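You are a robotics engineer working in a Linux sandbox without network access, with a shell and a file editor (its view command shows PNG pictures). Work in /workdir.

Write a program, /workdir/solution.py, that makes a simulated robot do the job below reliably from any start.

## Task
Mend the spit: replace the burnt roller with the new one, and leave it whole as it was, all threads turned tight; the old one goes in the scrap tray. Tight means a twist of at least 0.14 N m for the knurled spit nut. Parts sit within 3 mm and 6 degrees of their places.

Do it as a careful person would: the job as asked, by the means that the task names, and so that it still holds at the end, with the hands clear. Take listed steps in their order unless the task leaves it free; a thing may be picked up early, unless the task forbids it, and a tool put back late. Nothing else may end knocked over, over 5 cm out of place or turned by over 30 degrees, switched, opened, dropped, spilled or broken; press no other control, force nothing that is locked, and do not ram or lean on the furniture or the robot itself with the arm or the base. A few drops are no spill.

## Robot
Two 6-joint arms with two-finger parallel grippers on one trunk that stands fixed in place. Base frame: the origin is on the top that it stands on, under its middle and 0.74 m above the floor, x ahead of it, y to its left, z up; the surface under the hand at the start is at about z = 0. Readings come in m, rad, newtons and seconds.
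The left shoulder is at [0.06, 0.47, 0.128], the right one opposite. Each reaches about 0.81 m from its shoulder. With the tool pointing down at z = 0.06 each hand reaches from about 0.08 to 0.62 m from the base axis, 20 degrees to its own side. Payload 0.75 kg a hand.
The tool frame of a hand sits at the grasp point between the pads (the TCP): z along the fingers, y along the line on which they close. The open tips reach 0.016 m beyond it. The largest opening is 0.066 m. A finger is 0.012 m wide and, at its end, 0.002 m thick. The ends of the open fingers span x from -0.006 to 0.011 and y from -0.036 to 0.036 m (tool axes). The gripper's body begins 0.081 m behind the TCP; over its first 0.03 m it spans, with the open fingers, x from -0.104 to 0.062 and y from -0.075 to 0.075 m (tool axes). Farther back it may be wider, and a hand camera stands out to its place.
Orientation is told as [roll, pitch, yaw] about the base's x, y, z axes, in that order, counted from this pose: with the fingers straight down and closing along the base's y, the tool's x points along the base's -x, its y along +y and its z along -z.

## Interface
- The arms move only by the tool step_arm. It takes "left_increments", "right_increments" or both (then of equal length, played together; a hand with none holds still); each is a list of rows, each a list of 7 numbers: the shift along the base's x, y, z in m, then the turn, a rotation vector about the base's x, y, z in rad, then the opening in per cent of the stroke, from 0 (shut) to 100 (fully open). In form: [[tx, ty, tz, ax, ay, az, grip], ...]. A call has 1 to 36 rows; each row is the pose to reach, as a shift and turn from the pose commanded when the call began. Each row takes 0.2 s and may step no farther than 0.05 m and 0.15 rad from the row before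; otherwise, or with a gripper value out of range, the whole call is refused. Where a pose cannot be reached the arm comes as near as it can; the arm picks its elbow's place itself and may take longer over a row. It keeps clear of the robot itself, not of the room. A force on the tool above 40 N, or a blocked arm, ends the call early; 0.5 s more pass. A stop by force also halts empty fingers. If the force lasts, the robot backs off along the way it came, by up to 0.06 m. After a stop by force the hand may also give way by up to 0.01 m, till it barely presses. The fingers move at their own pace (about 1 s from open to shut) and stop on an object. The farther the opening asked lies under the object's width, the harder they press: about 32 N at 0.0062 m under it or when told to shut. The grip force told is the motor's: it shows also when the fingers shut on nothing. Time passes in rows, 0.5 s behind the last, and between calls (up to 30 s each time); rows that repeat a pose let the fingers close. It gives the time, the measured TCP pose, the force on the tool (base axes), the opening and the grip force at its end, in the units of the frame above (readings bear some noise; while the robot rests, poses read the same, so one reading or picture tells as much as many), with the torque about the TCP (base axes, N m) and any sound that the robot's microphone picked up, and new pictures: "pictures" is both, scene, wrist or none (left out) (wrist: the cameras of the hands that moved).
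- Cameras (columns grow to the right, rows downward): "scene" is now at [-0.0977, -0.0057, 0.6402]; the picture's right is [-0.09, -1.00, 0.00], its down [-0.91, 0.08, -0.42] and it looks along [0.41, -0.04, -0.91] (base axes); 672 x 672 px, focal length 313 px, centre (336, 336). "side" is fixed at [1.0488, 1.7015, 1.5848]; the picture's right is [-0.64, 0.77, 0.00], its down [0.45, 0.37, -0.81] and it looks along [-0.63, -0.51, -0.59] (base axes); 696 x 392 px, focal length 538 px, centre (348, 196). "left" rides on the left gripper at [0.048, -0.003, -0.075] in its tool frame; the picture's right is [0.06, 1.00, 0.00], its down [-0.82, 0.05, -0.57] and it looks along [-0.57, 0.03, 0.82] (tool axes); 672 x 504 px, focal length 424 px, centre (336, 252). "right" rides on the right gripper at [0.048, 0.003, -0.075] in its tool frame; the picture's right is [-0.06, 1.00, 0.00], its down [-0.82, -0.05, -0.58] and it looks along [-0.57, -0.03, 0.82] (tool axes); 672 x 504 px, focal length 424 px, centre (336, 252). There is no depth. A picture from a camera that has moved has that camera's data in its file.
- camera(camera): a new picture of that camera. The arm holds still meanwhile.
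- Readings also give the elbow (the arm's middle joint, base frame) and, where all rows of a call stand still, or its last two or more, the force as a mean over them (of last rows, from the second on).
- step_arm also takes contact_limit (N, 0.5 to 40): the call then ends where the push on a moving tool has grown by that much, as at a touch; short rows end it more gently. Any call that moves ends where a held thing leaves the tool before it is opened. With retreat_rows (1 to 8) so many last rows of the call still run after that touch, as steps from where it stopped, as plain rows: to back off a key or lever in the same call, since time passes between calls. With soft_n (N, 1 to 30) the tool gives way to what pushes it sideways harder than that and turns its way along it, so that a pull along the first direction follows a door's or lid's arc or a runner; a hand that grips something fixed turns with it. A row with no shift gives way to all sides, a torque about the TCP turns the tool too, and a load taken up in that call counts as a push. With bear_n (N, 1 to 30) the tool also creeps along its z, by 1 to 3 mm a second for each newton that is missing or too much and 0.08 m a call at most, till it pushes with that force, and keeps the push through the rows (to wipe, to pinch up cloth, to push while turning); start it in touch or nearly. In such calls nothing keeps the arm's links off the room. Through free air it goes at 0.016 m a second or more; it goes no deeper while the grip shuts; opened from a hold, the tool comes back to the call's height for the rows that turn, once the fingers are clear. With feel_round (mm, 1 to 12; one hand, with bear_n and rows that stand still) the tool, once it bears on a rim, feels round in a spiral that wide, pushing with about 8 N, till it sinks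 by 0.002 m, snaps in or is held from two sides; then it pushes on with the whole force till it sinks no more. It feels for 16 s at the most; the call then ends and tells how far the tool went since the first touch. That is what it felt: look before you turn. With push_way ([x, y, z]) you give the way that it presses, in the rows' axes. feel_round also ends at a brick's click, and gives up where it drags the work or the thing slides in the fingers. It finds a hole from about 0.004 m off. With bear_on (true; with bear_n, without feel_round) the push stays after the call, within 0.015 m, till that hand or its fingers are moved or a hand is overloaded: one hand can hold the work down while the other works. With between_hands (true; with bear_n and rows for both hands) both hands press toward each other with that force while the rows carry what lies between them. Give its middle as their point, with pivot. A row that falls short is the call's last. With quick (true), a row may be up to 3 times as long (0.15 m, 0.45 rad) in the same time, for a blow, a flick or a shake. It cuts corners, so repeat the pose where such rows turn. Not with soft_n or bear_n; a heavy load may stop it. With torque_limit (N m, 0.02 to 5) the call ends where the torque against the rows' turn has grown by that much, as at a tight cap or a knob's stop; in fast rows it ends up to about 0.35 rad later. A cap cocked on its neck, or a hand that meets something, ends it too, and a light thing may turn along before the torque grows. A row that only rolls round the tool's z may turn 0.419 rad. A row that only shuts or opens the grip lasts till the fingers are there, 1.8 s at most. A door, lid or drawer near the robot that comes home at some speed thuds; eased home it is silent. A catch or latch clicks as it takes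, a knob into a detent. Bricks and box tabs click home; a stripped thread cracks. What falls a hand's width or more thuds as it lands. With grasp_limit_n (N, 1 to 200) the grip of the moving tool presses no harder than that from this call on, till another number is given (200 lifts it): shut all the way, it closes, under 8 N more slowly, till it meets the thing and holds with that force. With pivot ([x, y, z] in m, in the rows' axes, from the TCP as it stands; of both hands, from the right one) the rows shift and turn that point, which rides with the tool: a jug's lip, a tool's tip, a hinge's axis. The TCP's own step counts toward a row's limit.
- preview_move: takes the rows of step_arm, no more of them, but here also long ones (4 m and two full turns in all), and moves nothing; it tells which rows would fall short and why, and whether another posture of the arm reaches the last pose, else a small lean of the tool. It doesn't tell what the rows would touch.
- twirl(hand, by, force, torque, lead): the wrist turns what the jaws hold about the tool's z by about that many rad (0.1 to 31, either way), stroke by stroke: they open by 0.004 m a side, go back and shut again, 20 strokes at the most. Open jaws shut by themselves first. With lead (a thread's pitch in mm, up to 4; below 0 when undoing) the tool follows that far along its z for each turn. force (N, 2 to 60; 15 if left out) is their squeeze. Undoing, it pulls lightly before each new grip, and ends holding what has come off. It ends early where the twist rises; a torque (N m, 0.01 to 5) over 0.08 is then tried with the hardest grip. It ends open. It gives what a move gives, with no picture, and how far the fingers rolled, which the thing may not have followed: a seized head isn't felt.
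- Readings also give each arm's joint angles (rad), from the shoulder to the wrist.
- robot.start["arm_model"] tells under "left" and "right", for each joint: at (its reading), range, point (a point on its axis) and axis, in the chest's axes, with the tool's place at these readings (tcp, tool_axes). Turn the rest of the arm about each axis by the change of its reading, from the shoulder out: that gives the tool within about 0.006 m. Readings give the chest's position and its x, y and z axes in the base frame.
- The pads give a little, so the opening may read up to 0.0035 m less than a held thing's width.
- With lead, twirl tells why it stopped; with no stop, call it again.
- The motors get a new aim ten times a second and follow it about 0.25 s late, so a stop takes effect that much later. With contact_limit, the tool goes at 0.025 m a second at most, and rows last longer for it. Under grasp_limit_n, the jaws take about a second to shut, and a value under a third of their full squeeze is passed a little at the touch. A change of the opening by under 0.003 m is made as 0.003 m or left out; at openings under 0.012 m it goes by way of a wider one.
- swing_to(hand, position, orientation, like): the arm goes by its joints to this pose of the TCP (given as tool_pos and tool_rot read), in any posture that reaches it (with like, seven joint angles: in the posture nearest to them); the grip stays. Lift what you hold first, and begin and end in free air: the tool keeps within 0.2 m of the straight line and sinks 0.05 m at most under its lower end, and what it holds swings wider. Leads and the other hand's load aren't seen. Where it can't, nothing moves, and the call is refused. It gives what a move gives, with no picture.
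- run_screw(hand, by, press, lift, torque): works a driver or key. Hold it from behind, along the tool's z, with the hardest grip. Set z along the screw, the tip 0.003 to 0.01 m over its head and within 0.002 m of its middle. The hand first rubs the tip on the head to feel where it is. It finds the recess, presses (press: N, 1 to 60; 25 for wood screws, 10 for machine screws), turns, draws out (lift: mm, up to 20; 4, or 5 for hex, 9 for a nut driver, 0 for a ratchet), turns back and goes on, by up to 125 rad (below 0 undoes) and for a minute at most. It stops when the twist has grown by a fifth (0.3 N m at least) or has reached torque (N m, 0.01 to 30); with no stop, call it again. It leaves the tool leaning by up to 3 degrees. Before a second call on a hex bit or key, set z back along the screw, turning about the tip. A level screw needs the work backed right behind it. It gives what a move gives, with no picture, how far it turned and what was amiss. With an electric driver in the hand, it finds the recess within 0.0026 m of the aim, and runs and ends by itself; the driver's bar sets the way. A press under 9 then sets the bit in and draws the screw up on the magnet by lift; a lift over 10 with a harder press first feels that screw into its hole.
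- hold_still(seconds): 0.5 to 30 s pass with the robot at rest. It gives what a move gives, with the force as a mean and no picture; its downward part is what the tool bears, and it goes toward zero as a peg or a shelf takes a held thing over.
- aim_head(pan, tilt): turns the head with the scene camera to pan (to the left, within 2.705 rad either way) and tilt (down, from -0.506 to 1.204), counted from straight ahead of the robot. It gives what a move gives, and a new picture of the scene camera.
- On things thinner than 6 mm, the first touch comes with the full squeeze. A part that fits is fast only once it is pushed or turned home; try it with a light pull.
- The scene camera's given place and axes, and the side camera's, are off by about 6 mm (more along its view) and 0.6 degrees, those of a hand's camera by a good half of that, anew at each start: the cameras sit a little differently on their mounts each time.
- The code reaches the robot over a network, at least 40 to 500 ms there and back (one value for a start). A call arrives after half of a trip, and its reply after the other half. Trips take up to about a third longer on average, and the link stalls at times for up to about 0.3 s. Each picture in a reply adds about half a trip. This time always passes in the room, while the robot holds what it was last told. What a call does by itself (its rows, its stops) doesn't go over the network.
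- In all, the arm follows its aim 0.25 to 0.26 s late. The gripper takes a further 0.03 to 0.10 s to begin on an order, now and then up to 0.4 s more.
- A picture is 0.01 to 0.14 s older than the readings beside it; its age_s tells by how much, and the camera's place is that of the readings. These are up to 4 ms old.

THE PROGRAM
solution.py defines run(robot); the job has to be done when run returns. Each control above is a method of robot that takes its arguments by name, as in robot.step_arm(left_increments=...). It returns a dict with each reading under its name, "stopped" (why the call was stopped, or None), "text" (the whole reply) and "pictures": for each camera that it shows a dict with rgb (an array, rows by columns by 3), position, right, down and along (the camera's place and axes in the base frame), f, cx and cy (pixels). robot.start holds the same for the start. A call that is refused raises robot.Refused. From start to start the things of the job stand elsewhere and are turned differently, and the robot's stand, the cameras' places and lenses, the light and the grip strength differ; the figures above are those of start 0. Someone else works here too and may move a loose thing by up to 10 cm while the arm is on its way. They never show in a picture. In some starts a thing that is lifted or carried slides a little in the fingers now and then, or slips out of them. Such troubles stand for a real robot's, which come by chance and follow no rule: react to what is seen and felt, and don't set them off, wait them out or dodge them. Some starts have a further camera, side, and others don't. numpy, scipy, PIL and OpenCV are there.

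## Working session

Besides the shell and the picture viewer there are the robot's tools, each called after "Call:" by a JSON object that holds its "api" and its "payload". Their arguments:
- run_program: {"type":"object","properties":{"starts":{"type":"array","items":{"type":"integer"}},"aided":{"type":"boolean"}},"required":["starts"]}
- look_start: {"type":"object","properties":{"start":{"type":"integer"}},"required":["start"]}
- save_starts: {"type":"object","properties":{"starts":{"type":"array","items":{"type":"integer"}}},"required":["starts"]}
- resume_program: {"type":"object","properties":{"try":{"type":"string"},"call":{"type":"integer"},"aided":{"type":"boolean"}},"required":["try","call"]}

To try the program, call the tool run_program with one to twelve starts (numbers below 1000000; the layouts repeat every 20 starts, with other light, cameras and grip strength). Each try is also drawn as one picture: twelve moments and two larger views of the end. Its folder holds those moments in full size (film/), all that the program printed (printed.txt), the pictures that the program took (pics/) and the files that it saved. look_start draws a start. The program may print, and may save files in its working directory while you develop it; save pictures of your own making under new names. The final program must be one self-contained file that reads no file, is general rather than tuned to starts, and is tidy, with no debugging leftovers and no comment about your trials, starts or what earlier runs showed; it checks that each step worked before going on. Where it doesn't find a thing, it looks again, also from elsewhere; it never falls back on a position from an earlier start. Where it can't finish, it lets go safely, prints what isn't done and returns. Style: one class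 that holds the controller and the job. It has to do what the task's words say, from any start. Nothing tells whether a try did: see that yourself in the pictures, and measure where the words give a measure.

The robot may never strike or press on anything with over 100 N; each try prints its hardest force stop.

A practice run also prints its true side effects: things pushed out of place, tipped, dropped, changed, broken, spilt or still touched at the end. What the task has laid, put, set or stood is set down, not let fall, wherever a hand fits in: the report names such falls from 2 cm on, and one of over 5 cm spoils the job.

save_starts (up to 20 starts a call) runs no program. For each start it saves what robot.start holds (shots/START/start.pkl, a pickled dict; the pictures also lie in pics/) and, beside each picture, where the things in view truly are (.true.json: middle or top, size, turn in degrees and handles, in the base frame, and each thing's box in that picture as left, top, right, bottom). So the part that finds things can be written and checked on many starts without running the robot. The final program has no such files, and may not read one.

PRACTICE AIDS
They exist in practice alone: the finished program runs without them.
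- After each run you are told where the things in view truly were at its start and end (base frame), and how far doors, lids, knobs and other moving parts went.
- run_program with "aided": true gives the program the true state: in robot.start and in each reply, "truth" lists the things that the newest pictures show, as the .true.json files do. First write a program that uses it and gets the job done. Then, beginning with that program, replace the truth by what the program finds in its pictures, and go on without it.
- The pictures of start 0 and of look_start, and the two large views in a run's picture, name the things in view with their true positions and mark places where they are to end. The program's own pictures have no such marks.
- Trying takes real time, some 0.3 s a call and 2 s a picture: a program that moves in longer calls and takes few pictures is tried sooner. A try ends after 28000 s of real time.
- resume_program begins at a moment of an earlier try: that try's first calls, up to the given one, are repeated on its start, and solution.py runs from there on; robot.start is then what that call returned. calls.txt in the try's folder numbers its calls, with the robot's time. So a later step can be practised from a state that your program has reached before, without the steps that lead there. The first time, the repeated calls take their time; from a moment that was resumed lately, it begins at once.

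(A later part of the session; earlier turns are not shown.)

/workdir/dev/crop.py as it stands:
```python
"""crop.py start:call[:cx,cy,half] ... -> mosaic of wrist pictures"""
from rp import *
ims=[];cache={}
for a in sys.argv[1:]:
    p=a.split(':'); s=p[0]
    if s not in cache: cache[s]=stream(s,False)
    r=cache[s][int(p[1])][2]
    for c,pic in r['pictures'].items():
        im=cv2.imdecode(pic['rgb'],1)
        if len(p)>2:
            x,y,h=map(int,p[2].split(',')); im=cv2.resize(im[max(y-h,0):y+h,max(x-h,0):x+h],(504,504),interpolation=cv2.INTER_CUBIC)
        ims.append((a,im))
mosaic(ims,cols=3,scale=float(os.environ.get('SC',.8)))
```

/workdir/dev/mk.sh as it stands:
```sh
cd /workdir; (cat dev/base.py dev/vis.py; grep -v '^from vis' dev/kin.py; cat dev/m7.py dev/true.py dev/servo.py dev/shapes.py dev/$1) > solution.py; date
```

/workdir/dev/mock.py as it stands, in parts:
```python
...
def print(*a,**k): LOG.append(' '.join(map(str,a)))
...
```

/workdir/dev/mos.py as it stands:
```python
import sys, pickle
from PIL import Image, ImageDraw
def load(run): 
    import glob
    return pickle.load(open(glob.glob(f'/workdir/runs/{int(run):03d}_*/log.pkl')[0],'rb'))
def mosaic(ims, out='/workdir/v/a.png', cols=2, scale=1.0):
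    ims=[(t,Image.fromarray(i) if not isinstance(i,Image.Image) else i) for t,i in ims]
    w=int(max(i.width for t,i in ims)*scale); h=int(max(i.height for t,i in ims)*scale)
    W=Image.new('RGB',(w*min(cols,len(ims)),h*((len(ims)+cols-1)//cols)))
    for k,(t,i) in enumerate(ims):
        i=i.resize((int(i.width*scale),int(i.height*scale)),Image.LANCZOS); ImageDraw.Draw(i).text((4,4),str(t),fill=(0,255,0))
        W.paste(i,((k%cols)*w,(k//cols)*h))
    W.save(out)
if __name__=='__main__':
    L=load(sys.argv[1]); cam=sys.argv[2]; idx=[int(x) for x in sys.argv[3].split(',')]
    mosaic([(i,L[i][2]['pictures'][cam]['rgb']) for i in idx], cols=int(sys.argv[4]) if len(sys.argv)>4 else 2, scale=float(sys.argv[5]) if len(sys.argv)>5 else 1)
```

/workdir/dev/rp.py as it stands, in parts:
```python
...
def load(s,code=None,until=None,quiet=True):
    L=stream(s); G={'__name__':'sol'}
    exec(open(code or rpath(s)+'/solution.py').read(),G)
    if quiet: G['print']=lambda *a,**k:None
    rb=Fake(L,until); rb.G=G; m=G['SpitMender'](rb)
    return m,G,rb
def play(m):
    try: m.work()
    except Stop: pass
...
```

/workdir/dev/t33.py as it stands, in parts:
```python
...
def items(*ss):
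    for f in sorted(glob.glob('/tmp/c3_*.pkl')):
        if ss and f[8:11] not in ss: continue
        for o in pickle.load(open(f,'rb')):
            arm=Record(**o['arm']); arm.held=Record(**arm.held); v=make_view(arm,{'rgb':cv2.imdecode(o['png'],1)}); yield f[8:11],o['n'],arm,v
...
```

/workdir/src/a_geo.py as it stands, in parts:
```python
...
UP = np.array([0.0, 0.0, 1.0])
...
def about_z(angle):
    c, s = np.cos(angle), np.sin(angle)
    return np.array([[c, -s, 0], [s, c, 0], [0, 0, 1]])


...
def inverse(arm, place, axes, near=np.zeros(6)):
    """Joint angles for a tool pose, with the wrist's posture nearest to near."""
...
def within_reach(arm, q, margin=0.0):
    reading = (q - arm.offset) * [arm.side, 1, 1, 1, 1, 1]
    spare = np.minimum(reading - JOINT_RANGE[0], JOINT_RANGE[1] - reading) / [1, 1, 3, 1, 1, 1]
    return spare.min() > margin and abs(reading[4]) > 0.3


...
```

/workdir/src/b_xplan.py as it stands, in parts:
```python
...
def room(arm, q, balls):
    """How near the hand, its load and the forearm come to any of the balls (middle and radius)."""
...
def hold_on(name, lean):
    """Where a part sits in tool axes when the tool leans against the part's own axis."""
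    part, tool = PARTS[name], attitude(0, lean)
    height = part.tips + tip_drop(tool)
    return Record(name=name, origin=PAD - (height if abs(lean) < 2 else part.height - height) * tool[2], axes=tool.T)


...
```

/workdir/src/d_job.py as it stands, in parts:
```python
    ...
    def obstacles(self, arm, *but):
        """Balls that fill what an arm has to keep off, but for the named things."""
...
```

```bash
cd /workdir && grep -v miss runs/026_start200/dbg.txt | tail -40; cat > dev/t40.py <<'E'
from rp import *
m,G,rb=load(200)
play(m)
globals().update({k:v for k,v in G.items() if not k.startswith('__') and k!='print'})
print(m.loose, m.stack, m.spindle[0], m.tray.floor)
pickle.dump((m.spindle,m.bare,m.fixtures,m.tray,m.loose,m.stack,[(a.offset,a.mount,a.wood) for a in m.arms]),open('/tmp/s200.pkl','wb'))
name='disc'; th=m.loose[name]
for arm in m.arms:
  balls=m.obstacles(arm,name)
  for lean in np.radians([0,6,12,22,33,-12,-22,-35,47]):
    hold=hold_on(name,lean); out=[]
    for yaw in np.arange(24)*np.pi/12:
        tool=th.axes@about_z(yaw)@hold.axes.T; place=th.origin-tool@hold.origin
        at,off=inverse(arm,place,tool),inverse(arm,place+.07*UP,tool)
        if within_reach(arm,at,.02) and within_reach(arm,off,.02):
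            out.append((round(np.degrees(yaw)),round(room(arm,at,balls)*1e3),round(room(arm,off,balls)*1e3)))
    print(arm.name,round(np.degrees(lean)),out)
E
cd dev && time python t40.py
```

```text
[191 434]    lowered 0.212 [ 0.32  0.2  -2.06]
[192 436]    lowered 0.197 [-0.21  1.31 -0.35]
[193 438]    lowered 0.122 [0.4  2.59 3.96]
[196 444]    spindle 0.86 1.0 [74, 41] [140.06 -94.81 226.23] [-0.14  0.54]
[196 444] STEP transfer ('small roller', 'spit')
[196 444]    grip small roller right 6.0 [ 0.82 -0.19  2.51 -0.    0.72  0.03]
[197 448]    part small roller 0.9 1.0 [ 224.57 -295.5     0.15] [ 0.34  0.11 -0.22] [ 0. -0.  1.]
[200 454]    grasp small roller 0.0341
[202 460]    held small roller 0.82 [ 4.69 -0.09 37.24] [-0.06 -0.09  5.51] [-0.07 -0.28  0.01]
[202 460]    spindle 0.89 1.0 [78, 42] [140.25 -94.27 226.44] [0.23 0.6 ]
[206 466]    lowered 0.212 [-1.45  0.71 -2.34]
[207 467]    lowered 0.197 [-1.72  0.57 -1.04]
[208 469]    lowered 0.154 [-1.03  2.8   3.5 ]
[211 475]    spindle 0.78 1.0 [69, 33] [139.23 -96.57 226.41] [-0.27  0.12]
[211 475] STEP transfer ('disc', 'spit')
[211 475]    grip disc right 6.0 [ 1.26 -0.14  2.51 -0.11  0.69  0.82]
[212 478]    part disc 0.92 1.0 [ 143.8  -245.36    1.84] [-0.23 -0.67  0.37] [-0. -0.  1.]
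[217 486]    grasp disc 0.033
[219 491]    !! ['heard: thud', 'stopped in row 5 (right hand): the held thing left the tool; the commanded pose is now the measured one']
[219 491] Setback: the disc has left the fingers
[220 492]    anchor [ 0.2  -1.54  1.52  1.27 -7.08 -2.09]
[221 494] STEP locate ('disc',)
[225 507]    cand [ 0.12 -0.19  0.  ] [0.78 0.73 0.71 0.68] [0.95 0.95 0.9  0.94] [0.01 0.01 1.  ] 21
[225 507]    cand [-0.1   0.31  0.  ] [0.52 0.52 0.   0.  ] [0.61] [0.92 0.39 0.01] 4
[225 507]    cand [-0.04  0.16  0.  ] [0.6  0.43 0.   0.  ] [0.7] [-0.25  0.26  0.93] 7
[225 507]    cand [0.21 0.45 0.  ] [ 0.59 -0.   -0.    0.  ] [] [ 0.93 -0.38  0.  ] 1
[225 507]    cand [0.01 0.07 0.  ] [ 0.38  0.27  0.   -0.  ] [0.66 0.65] [-0.92 -0.39 -0.03] 7
[229 527]    ways up {0: 143, 20: 3, 80: -25, 100: -23}
[229 527]    part disc 0.95 1.0 [ 128.26 -185.35    3.1 ] [-0.   -0.02  1.  ]
[229 527] STEP transfer ('disc', 'spit')
[229 527] Setback: the disc is out of reach
[229 527] STEP transfer ('disc', 'spit')
[229 527] Setback: the disc is out of reach
[229 527] STEP transfer ('disc', 'spit')
[229 527] Setback: the disc is out of reach
[229 527] STEP transfer ('disc', 'spit')
[229 527] Setback: the disc is out of reach
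[229 527] STEP transfer ('disc', 'spit')
[229 527] Setback: the disc is out of reach
[229 527] END ['large roller', 'new roller', 'small roller'] False True
{'cap': namespace(origin=array([ 0.3 , -0.11, -0.  ]), axes=array([[ 1., -0.,  0.],
       [ 0.,  1., -0.],
       [-0.,  0.,  1.]]), doubt=0.1), 'nut': namespace(origin=array([ 0.25, -0.21,  0.  ]), axes=array([[ 1.,  0., -0.],
       [-0.,  1., -0.],
       [ 0.,  0.,  1.]]), doubt=0.1), 'burnt roller': namespace(origin=array([0.27, 0.13, 0.  ]), axes=array([[ 1., -0.,  0.],
       [-0.,  1.,  0.],
       [-0., -0.,  1.]]), doubt=0.1), 'disc': namespace(origin=array([ 0.13, -0.19,  0.  ]), axes=array([[ 1.  , -0.  , -0.  ],
       [-0.  ,  1.  , -0.02],
       [ 0.  ,  0.02,  1.  ]]), doubt=0.5)} ['large roller', 'new roller', 'small roller'] [ 0.14 -0.1   0.  ] [0.27 0.13 0.  ]
left 0 []
left 6 []
left 12 []
left 22 []
left 33 []
left -12 []
left -22 []
left -35 []
left 47 [(225, -30, -26), (240, -30, -28)]
right 0 [(0, -15, -7), (15, -21, -13), (315, -30, -22), (330, -21, -12), (345, -15, -7)]
right 6 [(90, -30, -19), (105, -30, -19), (120, -30, -19), (135, -30, -19), (150, -21, -12), (165, -15, -7), (180, -15, -7), (195, -22, -13), (210, -30, -22), (225, -30, -22), (240, -21, -11)]
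right 12 [(90, -25, -16), (105, -28, -17), (120, -28, -19), (135, -29, -19), (150, -21, -10), (165, -15, -6), (180, -15, -7), (195, -22, -13), (210, -30, -22), (225, -30, -24), (240, -30, -21)]
right 22 [(90, -6, 4), (105, -12, -2), (120, -21, -13), (135, -26, -17), (150, -19, -10), (165, -15, -5), (180, -15, -7), (195, -22, -14), (210, -30, -24), (225, -30, -24)]
right 33 [(120, -8, 12), (135, -17, -4), (150, -16, -6), (165, -13, -4), (180, -15, -6), (195, -22, -14), (210, -30, -24), (225, -30, -26)]
right -12 [(0, -15, -7), (15, -22, -13), (30, -30, -22), (45, -30, -24), (60, -30, -24), (270, -3, 23), (285, -7, 17), (300, -9, 5), (315, -22, -10), (330, -21, -10), (345, -15, -6)]
right -22 [(0, -15, -7), (15, -22, -14), (30, -30, -24), (45, -30, -24), (60, -30, -25), (270, -2, 40), (285, -5, 34), (300, -8, 22), (315, -11, 5), (330, -18, -9), (345, -15, -5)]
right -35 [(0, -15, -6), (15, -22, -14), (30, -30, -24), (45, -30, -26), (60, -30, -26), (300, -9, 32), (315, -13, 25), (330, -9, 9), (345, -12, -2)]
right 47 [(135, -11, 22), (150, -5, 6), (165, -9, -3), (180, -13, -6), (195, -21, -13), (210, -30, -24), (225, -30, -26)]
real	0m19.835s
user	0m20.560s
sys	0m0.559s
```

```bash
cd /workdir/dev && python crop.py 200:212 200:226 200:227 200:228 200:229 202:29 && sed -n 1,110p ../src/b_vis.py
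```

```text
# ---------------------------------------------------------------- shapes

def shape_of(cones=(), rims=(), lines=(), screens=()):
    """Cones are (low z, high z, low radius, high radius), rims (radius, z); screens only hide edges."""
    return Record(cones=list(cones), rims=list(rims), lines=[np.array(line) for line in lines], screens=list(screens))


def part_of(colour, cones, rims, seat, tips, tilts):
    """A part's shape from its foot up and its foot's height on the spit.

    The fingertips go tips above the foot; tilts are the degrees from upright at which the part can also lie.
    """
    _, _, radius, top_radius = max(cones, key=lambda cone: cone[1] - cone[0])
    return Record(colour=colour, shape=shape_of(cones, rims), height=cones[-1][1], radius=radius,
                  taper=radius - top_radius, seat=seat, tips=tips, tilts=np.radians(tilts))


def roller(colour, low, high, seat):
    rims = [(low, 0), (high, 0.032), (0.0045, 0), (0.0045, 0.032)]
    return part_of(colour, [(0, 0.032, low, high)], rims, seat, 0.014, [97, 180])


PARTS = {
    "large roller": roller("orange", 0.0278, 0.0238, 0.093),
    "burnt roller": roller("dark", 0.0238, 0.0200, 0.125),
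    "new roller": roller("orange", 0.0238, 0.0200, 0.125),
    "small roller": roller("orange", 0.0200, 0.0160, 0.157),
    "disc": part_of("steel", [(0, 0.008, 0.017, 0.017)], [(0.017, 0), (0.017, 0.008), (0.0055, 0.008)],
                    0.189, 0.0012, [90]),
    "nut": part_of("brass", [(0, 0.003, 0.0075, 0.0075), (0.003, 0.014, 0.0137, 0.0137)],
                   [(0.005, 0), (0.0075, 0), (0.0137, 0.003), (0.0137, 0.014), (0.0042, 0.014)],
                   0.1977, 0.003, [90, 180]),
    "cap": part_of("dark", [(0, 0.017, 0.009, 0.009), (0.017, 0.023, 0.009, 0.004)], [(0.009, 0), (0.004, 0.023)],
                   0.213, 0.004, [90, 130]),
}
AS_FOUND = ["large roller", "burnt roller", "small roller", "disc", "nut", "cap"]
MENDED = ["large roller", "new roller", "small roller", "disc", "nut", "cap"]
PIN_TIP = 0.226


def spit_shape(stack, lift=0.0, stand=False):
    """The spindle with the named parts on it, the last one raised by lift, from the foot of the stand."""
    cones, rims, top = [(0.090, 0.093, 0.03, 0.03)], [(0.03, 0.093), (0.0278, 0.093)], 0.093
    for name in stack:
        part = PARTS[name]
        foot = part.seat + lift * (name == stack[-1])
        cones += [(low + foot, high + foot, *radii) for low, high, *radii in part.shape.cones]
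        rims += [(radius, z + foot) for radius, z in part.shape.rims if radius > 0.0056 and (z > 0 or name == "disc")]
        top = foot + part.height
    if top < 0.2:
        cones.append((top, 0.21, 0.004, 0.004))
    if "cap" in stack:
        rims.append((0.004, top))
    else:
        cones.append((max(top, 0.212), 0.2245, 0.0025, 0.0025))
    corners = np.array([(1, 1, 0), (-1, 1, 0), (-1, -1, 0), (1, -1, 0)]) * 0.068 + 0.014 * UP
    lines = [(0.95 * a + 0.05 * b, 0.05 * a + 0.95 * b) for a, b in zip(corners, np.roll(corners, 1, 0))]
    return shape_of(cones, rims, lines if stand else (), [(0.014, 0.06, 0.024, 0.021)])


def ring(radius, z, count):
    angle = (np.arange(count) + 0.5) * 2 * np.pi / count
    return np.stack([radius * np.cos(angle), radius * np.sin(angle), np.full(count, z)], 1)


def finger_points(points, width, side):
    return (np.array(points) + [0, width / 2, 0]) * [1, side, 1]


def finger_shape(width):
    edges = [[(0.0075, 0, 0.0162), (-0.001, 0, 0.0165)], [(-0.0035, 0.0006, 0.0113), (-0.020, 0.0051, -0.030)],
             [(0.0083, 0.0048, 0.0126), (0.0135, 0.0188, -0.0164)]]
    return shape_of(lines=[finger_points(edge, width, side) for side in (1, -1) for edge in edges])


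def screened(points, eye, cones):
    """Which of the points a cone hides from the eye."""
    sight = eye - points
    rise = np.where(np.abs(sight[:, 2]) < 1e-9, 1e-9, sight[:, 2])
    hidden = np.zeros(len(points), bool)
    for low, high, low_radius, high_radius in cones:
        ends = (np.array([[low + 1e-4], [high - 1e-4]]) - points[:, 2]) / rise
        first, last = np.maximum(ends.min(0), 0), np.minimum(ends.max(0), 1)
        taper = (high_radius - low_radius) / (high - low)
        radius, growth = low_radius - 2e-4 + taper * (points[:, 2] - low), taper * rise
        a = (sight[:, :2] ** 2).sum(1) - growth**2
        b = (points[:, :2] * sight[:, :2]).sum(1) - radius * growth
        c = (points[:, :2] ** 2).sum(1) - radius**2
        nearest = np.clip(-b / np.where(np.abs(a) < 1e-12, 1e-12, a), first, last)
        hidden |= (first < last) & (np.min([a * t * t + 2 * b * t + c for t in (first, last, nearest)], 0) < 0)
    return hidden


def outline(shape, eye, spacing):
    """Points and directions of the edges that an eye sees, spacing rad apart, in the shape's own axes."""
    points, ways, lines = [], [], list(shape.lines)
    for radius, z in shape.rims:
        count = int(np.clip(2 * np.pi * radius / norm(eye - z * UP) / spacing, 10, 90))
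        points.append(ring(radius, z, count))
        ways.append(np.cross(UP, ring(1, 0, count)))
    for low, high, low_radius, high_radius in shape.cones:
        share = (low_radius + (high_radius - low_radius) * (eye[2] - low) / (high - low)) / max(norm(eye[:2]), 1e-9)
        for side in (1, -1) if abs(share) < 1 else ():
            out = about_z(bearing(eye) + side * np.arccos(share))[:, 0]
            lines.append((low_radius * out + low * UP, high_radius * out + high * UP))
    for a, b in lines:
        count = int(np.clip(norm(np.cross(b - a, unit(eye - a))) / norm(eye - a) / spacing, 1, 36))
        points.append(a + (np.arange(count)[:, None] + 0.5) / count * (b - a))
        ways.append(np.tile(unit(b - a), (count, 1)))
    points, ways = np.concatenate(points), np.concatenate(ways)
```

View /workdir/v/a.png

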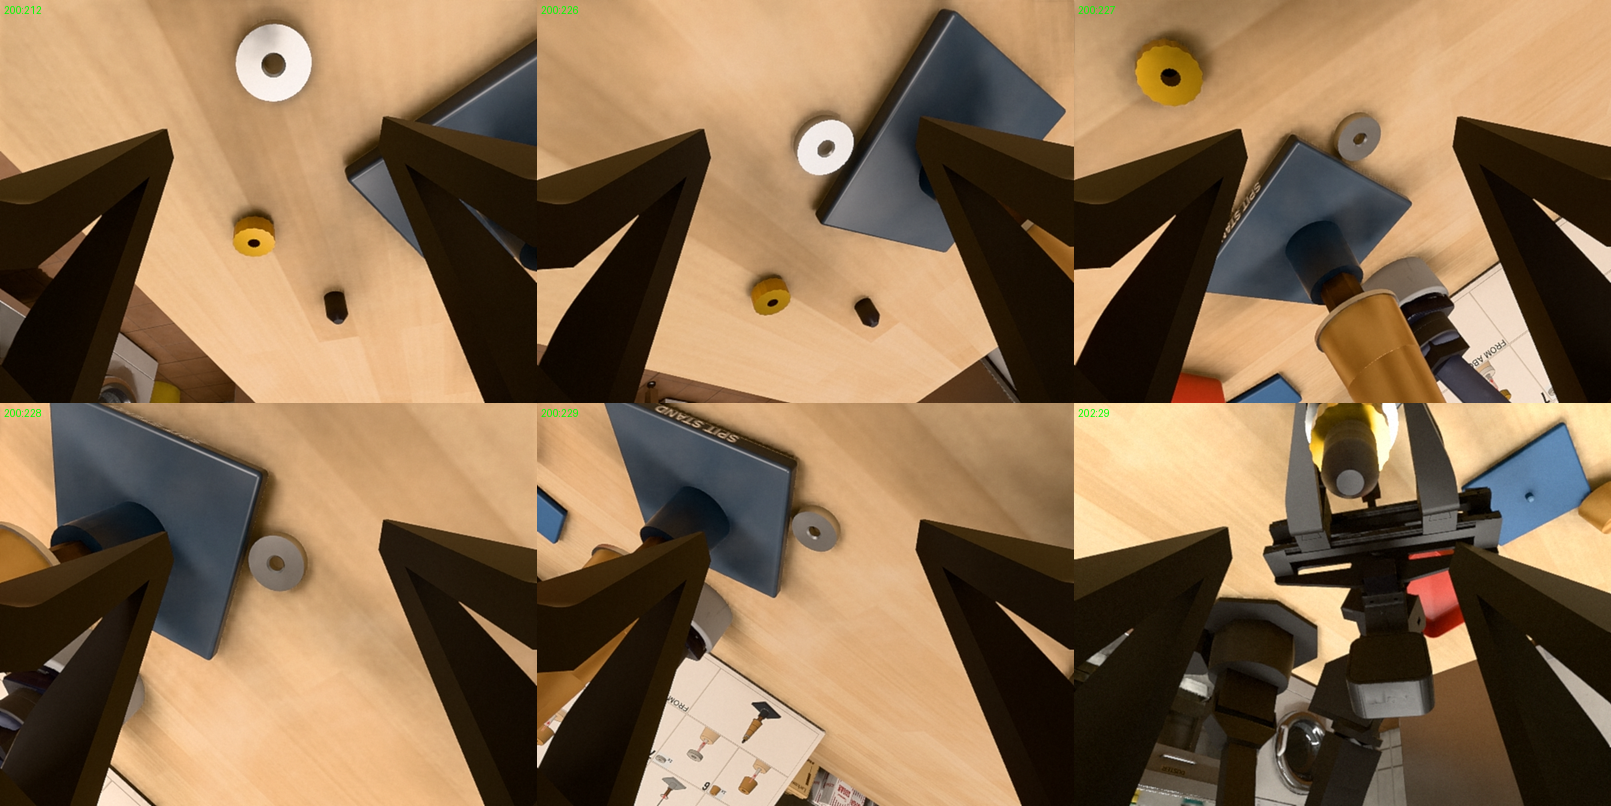

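```bash
cd /workdir && sed -n 110,260p src/b_vis.py
```

```text
    points, ways = np.concatenate(points), np.concatenate(ways)
    seen = ~screened(points, eye, shape.cones + shape.screens)
    return points[seen], ways[seen]


# ---------------------------------------------------------------- pictures

def view_from(arm, place, axes):
    """The hand's camera at a tool pose, as yet without a picture."""
    return Record(eye=place + axes @ (arm.eye + arm.mount[:3]), axes=axes @ turn(arm.mount[3:]) @ arm.eye_axes,
                  focal=arm.focal, centre=arm.centre, size=arm.size)


def in_tool_axes(arm):
    return view_from(arm, np.zeros(3), np.eye(3))


def make_view(arm, picture):
    colours = cv2.GaussianBlur(picture["rgb"].astype(np.float32), (0, 0), 0.8)
    tints = np.log(colours + 8) @ np.float32([[1 / 3, 1, 0], [1 / 3, -1, 1], [1 / 3, 0, -1]])
    view = Record(arm=arm, q=arm.q, lab=cv2.cvtColor(colours / 255, cv2.COLOR_RGB2Lab), tints=tints,
                  free=past_hand(arm))
    view.rgb = picture["rgb"]  # dev
    return place_view(view)


def place_view(view):
    """Put the view's camera where the arm's present calibration has it."""
    vars(view).update(vars(view_from(view.arm, *forward(view.arm, view.q + view.arm.offset))))
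    return view


def project(view, points):
    local = (points - view.eye) @ view.axes
    return view.centre + view.focal * local[..., :2] / np.maximum(local[..., 2:], 1e-3)


def rays(view, pixels):
    pixels = np.asarray(pixels, float)
    return unit(np.concatenate([(pixels - view.centre) / view.focal, np.ones_like(pixels[..., :1])], -1) @ view.axes.T)


def sample(image, pixels):
    pixels = pixels.astype(np.float32)
    return cv2.remap(image, pixels[..., 0], pixels[..., 1], cv2.INTER_LINEAR, borderMode=cv2.BORDER_REPLICATE)


def silhouette(view, shape, origin, axes):
    """Mask of the pixels that a shape's cones cover."""
    mask = np.zeros(view.size, np.uint8)
    for low, high, low_radius, high_radius in shape.cones + shape.screens:
        points = np.concatenate([ring(low_radius, low, 24), ring(high_radius, high, 24)]) @ axes.T + origin
        cv2.fillConvexPoly(mask, cv2.convexHull(np.clip(project(view, points), -5000, 5000).astype(np.int32)), 1)
    return mask


def past_hand(arm, held=None):
    """Mask of the pixels that the hand's own fingers, and a thing held in them, leave free."""
    view = in_tool_axes(arm)
    free = np.pad(np.ones(np.subtract(arm.size, 8), np.uint8), 4)
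    corners = [(0.0095, -0.001, 0.017), (-0.002, -0.001, 0.017), (-0.036, 0.008, -0.065), (-0.03, 0.3, -0.06),
               (0.0185, 0.3, -0.032), (0.0175, 0.026, -0.032)]
    for side in (1, -1):
        cv2.fillPoly(free, [project(view, finger_points(corners, arm.width, side)).astype(np.int32)], 0)
    if held:
        free[cv2.dilate(silhouette(view, PARTS[held.name].shape, held.origin, held.axes), np.ones((11, 11))) > 0] = 0
    return free


def edges_in(view, shape, origin, axes, gap=5.0):
    """A shape's visible edge points, their pixels and the edges' normals there."""
    points, ways = outline(shape, (view.eye - origin) @ axes, gap / view.focal)
    places = points @ axes.T + origin
    pixels = project(view, places)
    along = unit(project(view, places + 1e-4 * ways @ axes.T) - pixels)
    return points, pixels, along[:, ::-1] * [1, -1]


def is_free(view, pixels):
    return sample(view.free, pixels[None] if pixels.ndim == 2 else pixels).reshape(pixels.shape[:-1]) > 0


def contrast(view, pixels, normals):
    return norm(sample(view.lab, pixels + 0.75 * normals) - sample(view.lab, pixels - 0.75 * normals)) / 1.5


def nearest_edges(view, pixels, normals, window):
    """Distance along each normal to the likeliest edge within the window, and its contrast."""
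    shifts = np.arange(-window, window + 0.1, 0.5)
    strength = contrast(view, pixels[:, None] + shifts[:, None] * normals[:, None], normals[:, None])
    inner = strength[:, 1:-1]
    peak = (inner >= strength[:, :-2]) & (inner > strength[:, 2:])
    score = peak * inner / (inner + 4) * np.exp(-0.5 * (shifts[1:-1] / (0.7 * window)) ** 2)
    rows, best = np.arange(len(pixels)), score.argmax(1) + 1
    before, at, after = (strength[rows, best + step] for step in (-1, 0, 1))
    fine = np.clip(0.5 * (before - after) / np.minimum(before - 2 * at + after, -1e-6), -0.5, 0.5)
    return shifts[best] + 0.5 * fine, at * (score.max(1) > 0)


def best_shift(view, shape, origin, axes, reach, level=False):
    """The shape's origin, moved across the line of sight or else level, to where its edges show best."""
    points, pixels, normals = edges_in(view, shape, origin, axes, 7)
    places, middle, steps = points @ axes.T + origin, pixels.mean(0), np.arange(-reach, reach + 1, 2.0)
    slides, sight = np.stack(np.meshgrid(steps, steps), -1).reshape(-1, 1, 2), places.mean(0) - view.eye
    shifts = (rays(view, middle + slides) - rays(view, middle)) * norm(sight)
    if level:
        shifts -= shifts[..., 2:] * sight / sight[2]
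    pixels = project(view, places + shifts) if level else pixels + slides
    strength = contrast(view, pixels, normals)
    score = (strength / (strength + 4) * is_free(view, pixels)).mean(1)
    return origin + shifts[cv2.GaussianBlur(score.reshape(len(steps), -1), (0, 0), 0.7).argmax(), 0]


def fit_shape(view, shape, origin, axes, slack, pivot=np.zeros(3), windows=(6, 4, 3, 2, 2), expected=None):
    """Draw a shape onto the picture's edges.

    slack tells how far its pivot may shift along, and it may turn about, the base's axes from the expected pose.
    The score is the share of its visible edge points that the picture bears out.
    """
    home, home_axes = expected or (origin, axes)
    stiffness = 4 / np.square(slack)
    for window in windows:
        points, pixels, normals = edges_in(view, shape, origin, axes)
        free = is_free(view, pixels)
        if free.sum() < 12:
            return Record(origin=origin, axes=axes, score=0.0, seen=0.0, evidence=0.0)
        points, pixels, normals = points[free], pixels[free], normals[free]
        shift, strength = nearest_edges(view, pixels, normals, window)
        targets = pixels + shift[:, None] * normals
        for _ in range(4):
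            places, centre = points @ axes.T + origin, origin + axes @ pivot
            local = (places - view.eye) @ view.axes
            miss = ((targets - project(view, places)) * normals).sum(1)
            depth = -(normals * local[:, :2]).sum(1, keepdims=True) / local[:, 2:]
            pull = view.focal / local[:, 2:] * np.hstack([normals, depth]) @ view.axes.T
            slopes = np.hstack([pull, np.cross(places - centre, pull)])
            weights = strength**2 / (strength**2 + 4) / (1 + (miss / (0.3 * window)) ** 2) ** 2
            back = np.concatenate([home + home_axes @ pivot - centre, turn_of(home_axes @ axes.T)])
            step = np.linalg.solve(slopes.T * weights @ slopes + np.diag(stiffness),
                                   slopes.T @ (weights * miss) + stiffness * back)
            axes = turn(step[3:]) @ axes
            origin = centre + step[:3] - axes @ pivot
    good = (np.abs(miss) < 1.0) & (strength > 1.5)
    return Record(origin=origin, axes=axes, score=good.mean(), seen=free.mean(), evidence=(good - 0.45).sum(),
                  good=good,  # dev
                  points=points, targets=targets, normals=normals, weights=weights)
```

```bash
cd /workdir && cat src/b_wfind.py
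```

```text
# ---------------------------------------------------------------- finding things

COLOURS = [  # ranges of brightness, redness and yellowness, as logarithms over those of the table's wood
    ("wood", (-0.35, 0.45), (-0.07, 0.07), (-0.11, 0.2)),
    ("white", (-0.1, 1.0), (-0.22, -0.06), (-0.32, -0.11)),
    ("blue", (-1.6, 0.15), (-1.0, -0.14), (-1.0, -0.2)),
    ("red", (-2.2, 0.5), (0.33, 2.0), (-0.4, 0.9)),
    ("red", (-2.2, 1.0), (0.15, 0.33), (-0.4, 0.05)),  # in glare
    ("orange", (-1.25, 0.1), (0.07, 0.32), (0.16, 1.15)),
    ("brass", (-2.0, 0.3), (-0.05, 0.4), (1.0, 3.0)),
    ("brass", (-0.4, 0.4), (-0.2, 0.09), (0.25, 1.0)),  # in glare
    ("dark", (-4.0, -1.1), (-0.3, 0.45), (-0.5, 1.0)),
    ("steel", (-1.1, 1.0), (-0.25, -0.04), (-0.35, -0.08)),
]
CELL = 0.005
GRID = np.stack(np.mgrid[-0.1:0.65:CELL, -0.62:0.62:CELL, 0:1], -1)[:, :, 0]  # places on the table


def read_off(view, image, points):
    """An image's values where the points show, and whether they show."""
    pixels = project(view, points)
    return sample(image, pixels), is_free(view, pixels) & ((points - view.eye) @ view.axes[:, 2] > 0.03)


def wood_tint(views):
    near = (np.abs(GRID[..., 0] - 0.2) < 0.15) & (np.abs(GRID[..., 1]) < 0.35)
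    tints = np.concatenate([tint[seen & near] for tint, seen in (read_off(view, view.tints, GRID) for view in views)])
    tints = tints[(tints[:, 0] > np.percentile(tints[:, 0], 80) - 0.45) & (tints[:, 1] < 0.4)]
    return np.median(tints[np.abs(tints[:, 2] - np.percentile(tints[:, 2], 80)) < 0.1], 0)


def coloured(view, colour):
    bounds = [np.transpose(ranges) + view.arm.wood for name, *ranges in COLOURS if name == colour]
    masks = [cv2.inRange(view.tints, low, high) for low, high in bounds]
    return (np.max(masks, 0) & view.free).astype(np.float32)


def colour_votes(views, colour, height):
    """For each cell of the grid at a height: in how many views it has the colour, and in how many it shows."""
    readings = [read_off(view, coloured(view, colour), GRID + height * UP) for view in views]
    return sum(share * seen for share, seen in readings), sum(seen * 1.0 for _, seen in readings)


def disc_mean(image, radius):
    kernel = cv2.getStructuringElement(cv2.MORPH_ELLIPSE, (2 * round(radius / CELL) + 1,) * 2)
    return cv2.filter2D(image.astype(np.float32), -1, kernel / kernel.sum())


def peaks(image, spacing, least, count):
    """Places on the grid where an image is highest, the best first."""
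    image, places = image.copy(), []
    while len(places) < count and image.max() > least:
        places.append(GRID.reshape(-1, 3)[image.argmax()])
        image[norm(GRID - places[-1]) < spacing] = least
    return places


def merit(fit):
    return fit.score * min(1.0, fit.seen / 0.6)


def fit_whole_spit(view, stack, origin, axes, reach):
    shape = spit_shape(stack, stand=True)
    return fit_shape(view, shape, best_shift(view, shape, origin, axes, reach), axes, [0.02] * 3 + [0.06, 0.06, 0.15],
                     0.1 * UP, (9, 6, 4, 3, 2, 2))


def find_spit(views, stack):
    """The stand's place and turn, from its blue plate under the orange roller."""
    fits = []
    for view in views:
        plate, _ = colour_votes([view], "blue", 0.014)
        roller_side = GRID + 0.026 * unit((view.eye - GRID) * [1, 1, 0]) + 0.109 * UP
        orange = read_off(view, coloured(view, "orange"), roller_side)[0]
        for place in peaks(disc_mean(plate, 0.065) * (0.2 + disc_mean(orange, 0.012)), 0.05, 0.12, 2):
            fits += [fit_whole_spit(view, stack, place, about_z(yaw), 24) for yaw in np.arange(6) * np.pi / 12]
    best = max(fits, key=merit, default=None)
    if best and merit(best) > 0.7:
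        return flat(best.origin), about_z(bearing(best.axes[:, 0]))


def fit_spindle(view, stack, origin, axes, lift=0.0):
    """The spindle, which is loose in its stand and may lean a little."""
    shape = spit_shape(stack, lift)
    start = best_shift(view, shape, origin, axes, 32, level=view.eye[2] > PIN_TIP)
    return fit_shape(view, shape, start, axes, [0.004, 0.004, 0.001, 0.04, 0.04, 0.001], 0.04 * UP, (8, 6, 4, 3, 2, 2),
                     (origin, axes))


def shows(view, colour, marks):
    """The share of the marks in view that have a colour."""
    share, seen = read_off(view, coloured(view, colour), marks)
    print("   shows", colour, share[seen].sum() / max(seen.sum(), 1), seen.mean())  # dev
    return share[seen].sum() / max(seen.sum(), 1)


def fit_held(arm, view):
    """The held part in tool axes. It may have slid or swung between the pads."""
    own, held, part = Record(**{**vars(view), **vars(in_tool_axes(arm))}), arm.held, PARTS[arm.held.name]
    pivot, fits = (PAD - held.origin) @ held.axes, []
    for swung in ((0, 0, 0), (0.07, 0, 0), (-0.07, 0, 0), (0, 0.1, 0), (0, -0.1, 0)):
        axes = turn(swung) @ held.axes
        start = best_shift(own, part.shape, PAD - axes @ pivot, axes, 30)
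        fits.append(fit_shape(own, part.shape, start, axes, [0.003, 0.0005, 0.003, 0.04, 0.1, 0.02], pivot,
                              (12, 8, 6, 4, 3, 2, 2), (held.origin, held.axes)))
    return max(fits, key=lambda fit: fit.score)


def fit_fingers(arm, views):
    """Match the open fingers' edges, which stay dark while the background changes."""
    light = np.max([view.lab[..., :1] for view in views], 0)
    view = in_tool_axes(arm)
    view.lab = np.clip(light / np.percentile(light, 70), 0.35, 0.75) * np.float32([100, 0, 0])
    view.free, shape, home = np.ones(arm.size, np.uint8), finger_shape(STROKE), (np.zeros(3), np.eye(3))
    return fit_shape(view, shape, best_shift(view, shape, *home, 36), np.eye(3), [0.004] * 3 + [0.01] * 3, arm.eye,
                     (30, 20, 12, 6, 3, 2), home)


def edge_misses(view, fit, origin, axes):
    miss = ((fit.targets - project(view, fit.points @ axes.T + origin)) * fit.normals).sum(1)
    return miss * np.sqrt(fit.weights * 25 / len(miss))


def calibrate(arms, views, stack, origin, axes):
    """Find the arms' joint offsets and camera mounts, and the stand's pose, that agree with all views."""
    fingers = [fit_fingers(arm, [view for view in views if view.arm is arm]) for arm in arms]
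    spread = np.tile([0.04] * 6 + [0.003] * 3 + [0.006] * 3, 2)

    def misses(values):
        terms = [values[3:] / spread]
        for arm, fit, own in zip(arms, fingers, values[3:].reshape(2, 12)):
            arm.offset, arm.mount = own[:6].copy(), own[6:].copy()
            terms.append(edge_misses(in_tool_axes(arm), fit, np.zeros(3), np.eye(3)))
        return np.concatenate(terms + [edge_misses(place_view(view), fit, flat(values), about_z(values[2]))
                                       for view, fit in matches])

    values = np.concatenate([origin[:2], [bearing(axes[:, 0])]] + [np.r_[arm.offset, arm.mount] for arm in arms])
    for reach in (90, 10):
        fits = [fit_whole_spit(place_view(view), stack, flat(values), about_z(values[2]), reach) for view in views]
        matches = [(view, fit) for view, fit in zip(views, fits) if merit(fit) > 0.62]
        values = least_squares(misses, values, loss="soft_l1").x
        misses(values)
    for view in views:
        place_view(view)
    sure = [view.arm for view, fit in matches if norm(edge_misses(view, fit, flat(values), about_z(values[2]))) < 5]
    print("calibrate", len(matches), len(sure), [round(f.score, 2) for f in fingers], values[:3], *[np.degrees(a.offset).round(1) for a in arms])  # dev
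    if not all(fit.score > 0.7 and sum(other is arm for other in sure) >= 3 for arm, fit in zip(arms, fingers)):
        raise RuntimeError("the views of the spit don't agree")
    return flat(values), about_z(values[2])


def balls_at(points, radius):
    return np.column_stack([points, np.broadcast_to(radius, len(points))])


def find_tray(views):
    """The middle of the red tray's floor, and balls that fill the tray."""
    red, shown = colour_votes(views, "red", 0.03)
    fit = disc_mean(np.clip((4 * red - 2 * shown) / np.maximum(shown, 1), -2, 1), 0.065)
    print("   tray", fit.max())  # dev
    for peak in peaks(fit, 0, 0.55, 1):
        middle = GRID[(fit > fit.max() - 0.08) & (norm(GRID - peak) < 0.04)].mean(0)
        cells = ((red > 0.7 * shown) & (norm(GRID - middle) < 0.095))[::2, ::2]
        return Record(floor=middle + 0.004 * UP, balls=balls_at(GRID[::2, ::2][cells] + 0.029 * UP, 0.007))


def map_table(views, stand):
    """How much bare wood there is round each cell, and balls for the leaflet and the head's pole."""
    (wood, shown), (white, _) = (colour_votes(views, colour, 0.0) for colour in ("wood", "white"))
    bare = ndimage.binary_closing((wood > 0.45 * shown) & (wood > 1.5))
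    leaflet = ndimage.binary_closing((white > 0.4 * shown) & (wood < 0.5) & (norm(GRID - stand) > 0.1), iterations=4)
    leaflet = ndimage.binary_opening(leaflet, iterations=4)
    rim = GRID[::3, ::3][leaflet[::3, ::3] & ~ndimage.binary_erosion(leaflet[::3, ::3])]
    pole = [(-0.2 * max(z - 0.1, 0), 0, z, 0.055 if z < 0.1 else 0.025) for z in np.arange(0.02, 0.6, 0.03)]
    slope = UP + 0.45 * unit(min(rim - stand, key=norm, default=0 * UP))  # the leaflet leans back
    walls = [balls_at(rim + z * slope, 0.008) for z in np.arange(0.01, 0.27, 0.035)]
    return ndimage.distance_transform_edt(bare) * CELL, np.concatenate([pole] + walls)


def standing(spot):
    return Record(origin=spot, axes=np.eye(3), doubt=0.1)


def resting(part, spot, tilt, yaw):
    """The pose of a tilted part that touches the table, with its middle above a spot."""
    axes, (low, high, low_radius, high_radius) = about_z(yaw) @ about_y(tilt), np.transpose(part.shape.cones)
    lowest = np.min(np.cos(tilt) * np.r_[low, high] - np.sin(tilt) * np.r_[low_radius, high_radius])
    return Record(origin=spot - flat(axes[:, 2]) * part.height / 2 - lowest * UP, axes=axes, doubt=1.0)


def middle_of(part, thing):
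    return thing.origin + thing.axes[:, 2] * part.height / 2


def resting_poses(part, spot):
    """Poses in which a part may be above a spot: standing, leaning on something, or fallen over."""
    kinds = [(0.0, 1), (0.35, 8)] + [(tilt, 16 if tilt < np.pi else 1) for tilt in part.tilts]
    return [resting(part, spot + 0.002 * UP, tilt, yaw)
            for tilt, count in kinds for yaw in np.arange(count) * 2 * np.pi / count]


def fit_part(view, part, thing, reach):
    """A loose part near a pose, whose doubt tells how unsure its height and its lean are."""
    slack = [0.02, 0.02, 0.001 + 0.005 * thing.doubt] + [0.12 * thing.doubt] * 3
    return fit_shape(view, part.shape, best_shift(view, part.shape, thing.origin, thing.axes, reach), thing.axes, slack,
                     UP * part.height / 2, (8, 6, 4, 3, 2, 2), (thing.origin, thing.axes))


def fit_any_way_up(views, part, spot, reach):
    """A part's fits in several views, the best first, for the resting pose that they bear out best."""
    options = [[fit_part(view, part, pose, reach) for view in views] for pose in resting_poses(part, spot)]
    kinds = {}  # dev
    for fits in options:  # dev
        kind = int(np.degrees(np.arccos(np.median([f.axes[2, 2] for f in fits]))) / 20 + .5) * 20  # dev
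        kinds[kind] = max(kinds.get(kind, -99), round(sum(f.evidence for f in fits)))  # dev
    if reach > 20: print("   ways up", dict(sorted(kinds.items())))  # dev
    return sorted(max(options, key=lambda fits: sum(fit.evidence for fit in fits)), key=lambda fit: -fit.evidence)


def without(view, things):
    """A view in which the given things (shape, origin, axes) are masked."""
    covered = cv2.dilate(np.max([silhouette(view, *thing) for thing in things], 0), np.ones((9, 9)))
    return Record(**{**vars(view), "free": view.free & (covered == 0)})


def find_part(views, part, known, region):
    """Spots in a region where several views show a patch of a part's colour with its outline, the likeliest first."""
    views = [without(view, known) for view in views]
    shares, shown = zip(*(colour_votes([view], part.colour, part.height / 2 + 0.004) for view in views))
    patches = [disc_mean(share, part.radius) - disc_mean(share, 2.5 * part.radius) for share in shares]
    patches, found = shown * ndimage.maximum_filter(np.array(patches), (1, 3, 3)), []
    for place in peaks(region * patches.sum(0) / (np.sum(shown, 0) + 2), 0.04, 0.1, 5):
        strengths = patches.reshape(len(views), -1)[:, norm(GRID - place).argmin()]
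        clearest = [views[index] for index in np.argsort(-strengths)[:4] if strengths[index] > 0.1]
        best, *_ = fits = fit_any_way_up(clearest, part, place, 12)
        middle = middle_of(part, best)
        merits = [merit(fit) for fit in fits if norm(middle_of(part, fit) - middle) < 0.025 and merit(fit) > 0.6]
        print("   cand", place, np.sort(strengths)[::-1][:4].round(2), np.round(merits, 2), best.axes[:, 2], round(best.evidence))  # dev
        if len(merits) > 1 and max(merits) > 0.75:
            found.append((sum(merits) + 4 * strengths.max(), flat(middle)))
    return [spot for _, spot in sorted(found, key=lambda pair: -pair[0])]
```

```bash
cd /workdir && cat dev/ds.py && cat mk.sh && cat final.py && grep -h "thud" -B6 -A14 runs/02[3-6]*/dbg.txt | grep -E "  part |left the fingers|   grip" | head -80
```

```text
import sys,glob,pickle,os
os.environ['OFFLINE']='1'
sys.path.insert(0,'/workdir/dev')
from lg import loadlog
from mos import mosaic
import numpy as np, cv2
np.set_printoptions(precision=4, suppress=True, linewidth=200)
def path(s): return glob.glob(f'/workdir/runs/01[89]_start{s}')[0]
def src(*names):
    return ''.join(open(f).read() for f in sorted(glob.glob('/workdir/src/*.py')))
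def full(d):
    from types import SimpleNamespace as Record
    v=Record(**d); v.rgb=cv2.imdecode(v.png,1); v.free=cv2.imdecode(v.freepng,0); c=cv2.GaussianBlur(v.rgb.astype(np.float32),(0,0),.8); v.lab=cv2.cvtColor(c/255,cv2.COLOR_RGB2Lab); v.tints=np.log(c+8)@np.float32([[1/3,1,0],[1/3,-1,1],[1/3,0,-1]]); v.arm=Record(wood=v.wood); return v
def c2(kind,*starts):
    for f in sorted(glob.glob('/tmp/c2_*.pkl')):
        s=f[8:-4]
        if starts and s not in starts: continue
        for o in pickle.load(open(f,'rb')):
            if o['kind']==kind: yield s,o
#!/bin/sh
cd /workdir && cat src/*.py dev/tail.py > solution.py && python -m py_compile solution.py
"""build the final solution.py (no dev lines) and lint it"""
import glob,ast,re,sys
text=''.join(l for f in sorted(glob.glob('/workdir/src/*.py')) for l in open(f) if not l.rstrip().endswith('# dev'))
out=sys.argv[1] if len(sys.argv)>1 else '/workdir/solution.py'
open(out,'w').write(text); tree=ast.parse(text)
for i,l in enumerate(text.split('\n'),1):
    if len(l)>125: print('long',i,len(l))
for fn in ast.walk(tree):
    if isinstance(fn,ast.FunctionDef):
        st={n.id for n in ast.walk(fn) if isinstance(n,ast.Name) and isinstance(n.ctx,ast.Store)}|{a.arg for a in fn.args.args}
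        ld={n.id for n in ast.walk(fn) if isinstance(n,ast.Name) and isinstance(n.ctx,ast.Load)}
        if st-ld-{'_'}: print('unused in',fn.name,st-ld-{'_'})
        if len(re.findall(r'\b'+fn.name+r'\b',text))<2 and fn.name not in('run','__init__'): print('never called',fn.name)
for n in tree.body:
    if isinstance(n,ast.Assign) and len(re.findall(r'\b'+n.targets[0].id+r'\b',text))<2: print('unused',n.targets[0].id)
print(len(text.split('\n')),'lines; prints:',text.count('print('))
[91 248]    grip cap left 0.0 [-0.53 -0.07  2.42 -0.    0.79 -0.  ]
[92 250]    part cap 0.91 1.0 [274.78 344.24  -0.03] [ 0.19 -1.    0.07] [ 0. -0.  1.]
[101 266] Setback: the cap has left the fingers
[111 306]    part cap 0.94 1.0 [299.23 399.96  -1.17] [ 1.67 -4.02 -2.6 ] [0.   0.01 1.  ]
[111 306]    grip cap left 0.0 [-0.28 -0.06  2.42 -0.01  0.78 -0.01]
[112 310]    part cap 0.84 1.0 [299.33 401.73  -0.95] [0.1  1.77 0.22] [0.   0.01 1.  ]
[121 326] Setback: the cap has left the fingers
[131 357]    part cap 0.89 1.0 [365.12  17.47   5.84] [21.53 11.31 -5.2 ] [-0.79 -0.61  0.01]
[131 357]    grip cap right -86.0 [ 1.02  0.84  0.95 -0.02  1.28  0.37]
[133 367]    part cap 0.93 1.0 [367.59  13.39   6.45] [ 2.47 -4.08  0.61] [-0.8 -0.6  0. ]
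[312 775]    grip nut right 0.0 [1.18 0.24 2.01 0.   0.9  1.18]
[313 778]    part nut 0.8 1.0 [ 193.68 -133.93    0.57] [-0.45 -0.02  0.48] [ 0. -0.  1.]
[321 792] Setback: the nut has left the fingers
[331 826]    part nut 0.88 1.0 [ 198.08 -219.97    2.38] [-1.96  0.57  1.76] [-0.01  0.    1.  ]
[55 154]    grip cap right 0.0 [ 1.    0.32  1.88 -0.    0.94  0.48]
[56 162]    part cap 0.84 1.0 [ 270.62 -140.46   -0.61] [-0.34  0.12  0.29] [0. 0. 1.]
[64 176] Setback: the cap has left the fingers
[103 311]    grip cap right 0.0 [ 1.1   0.2   2.06 -0.    0.88  0.84]
[104 318]    part cap 0.91 1.0 [ 217.39 -157.94    0.07] [0.96 0.79 0.02] [-0. -0.  1.]
[112 333] Setback: the cap has left the fingers
[122 370]    part cap 0.94 1.0 [ 343.86 -162.44   -0.47] [-0.27 -1.36 -2.68] [0. 0. 1.]
[122 370]    grip cap right 0.0 [ 0.83  0.4   1.75 -0.    1.    0.04]
[123 374]    part cap 0.78 1.0 [ 344.67 -161.26   -0.17] [0.81 1.17 0.3 ] [0.01 0.01 1.  ]
[131 389] Setback: the cap has left the fingers
[141 421]    part cap 0.91 1.0 [429.17   9.95   8.93] [ 0.9   2.09 -1.85] [-0.5  -0.87 -0.01]
[141 421]    grip cap right 57.0 [0.88 0.61 1.51 0.22 0.45 2.8 ]
[142 427]    part cap 1.0 1.0 [429.18  10.11   7.98] [ 0.02  0.16 -0.95] [-0.51 -0.86  0.01]
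[262 712]    grip nut right 0.0 [ 0.96  0.52  1.53 -0.    1.09 -0.08]
[263 714]    part nut 0.81 1.0 [324.68 -89.52   0.42] [-0.23  0.01  0.13] [-0. -0.  1.]
[272 730] Setback: the nut has left the fingers
[282 767]    part nut 1.0 1.0 [ 315.65 -139.69    1.9 ] [ 1.   -0.11 -0.47] [-0.    0.01  1.  ]
[103 287]    grip cap right 0.0 [1.03 0.08 2.23 0.   0.83 0.25]
[104 290]    part cap 0.88 1.0 [ 215.33 -209.51   -0.02] [0.55 0.59 0.02] [0. 0. 1.]
[113 304] Setback: the cap has left the fingers
[123 341]    part cap 0.94 1.0 [ 234.01 -190.18   -0.21] [-1.15  0.1  -1.84] [0.   0.01 1.  ]
[123 341]    grip cap right 0.0 [ 1.02  0.16  2.11 -0.01  0.88  0.23]
[124 349]    part cap 0.88 1.0 [ 234.53 -188.86   -0.36] [ 0.52  1.31 -0.15] [0. 0. 1.]
[132 362] Setback: the cap has left the fingers
[55 156]    grip cap right 0.0 [0.94 0.48 1.6  0.   1.09 0.15]
[56 160]    part cap 0.81 1.0 [ 320.28 -109.44    0.18] [ 0.62  1.05 -0.29] [ 0. -0.  1.]
[65 175] Setback: the cap has left the fingers
[106 269]    grip cap left 0.0 [-0.98  0.53  1.52 -0.    1.09  0.07]
[107 272]    part cap 0.84 1.0 [320.48  84.85  -0.2 ] [ 0.4  -0.   -0.13] [ 0. -0.  1.]
[116 286] Setback: the cap has left the fingers
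[126 324]    part cap 1.0 1.0 [325.61 500.32   0.83] [ 0.24  0.12 -0.87] [-0.01  0.01  1.  ]
[126 324]    grip cap left 0.0 [ 0.12 -0.02  2.36 -0.02  0.8   0.13]
[127 329]    part cap 0.91 1.0 [326.1  500.18   0.6 ] [ 0.49 -0.14 -0.23] [-0.01  0.    1.  ]
[137 344] Setback: the cap has left the fingers
[147 372]    part cap 0.94 1.0 [486.6  156.32   8.27] [ 2.27 -0.69 -2.97] [0.62 0.78 0.02]
[211 475]    grip disc right 6.0 [ 1.26 -0.14  2.51 -0.11  0.69  0.82]
[212 478]    part disc 0.92 1.0 [ 143.8  -245.36    1.84] [-0.23 -0.67  0.37] [-0. -0.  1.]
[219 491] Setback: the disc has left the fingers
[229 527]    part disc 0.95 1.0 [ 128.26 -185.35    3.1 ] [-0.   -0.02  1.  ]
```

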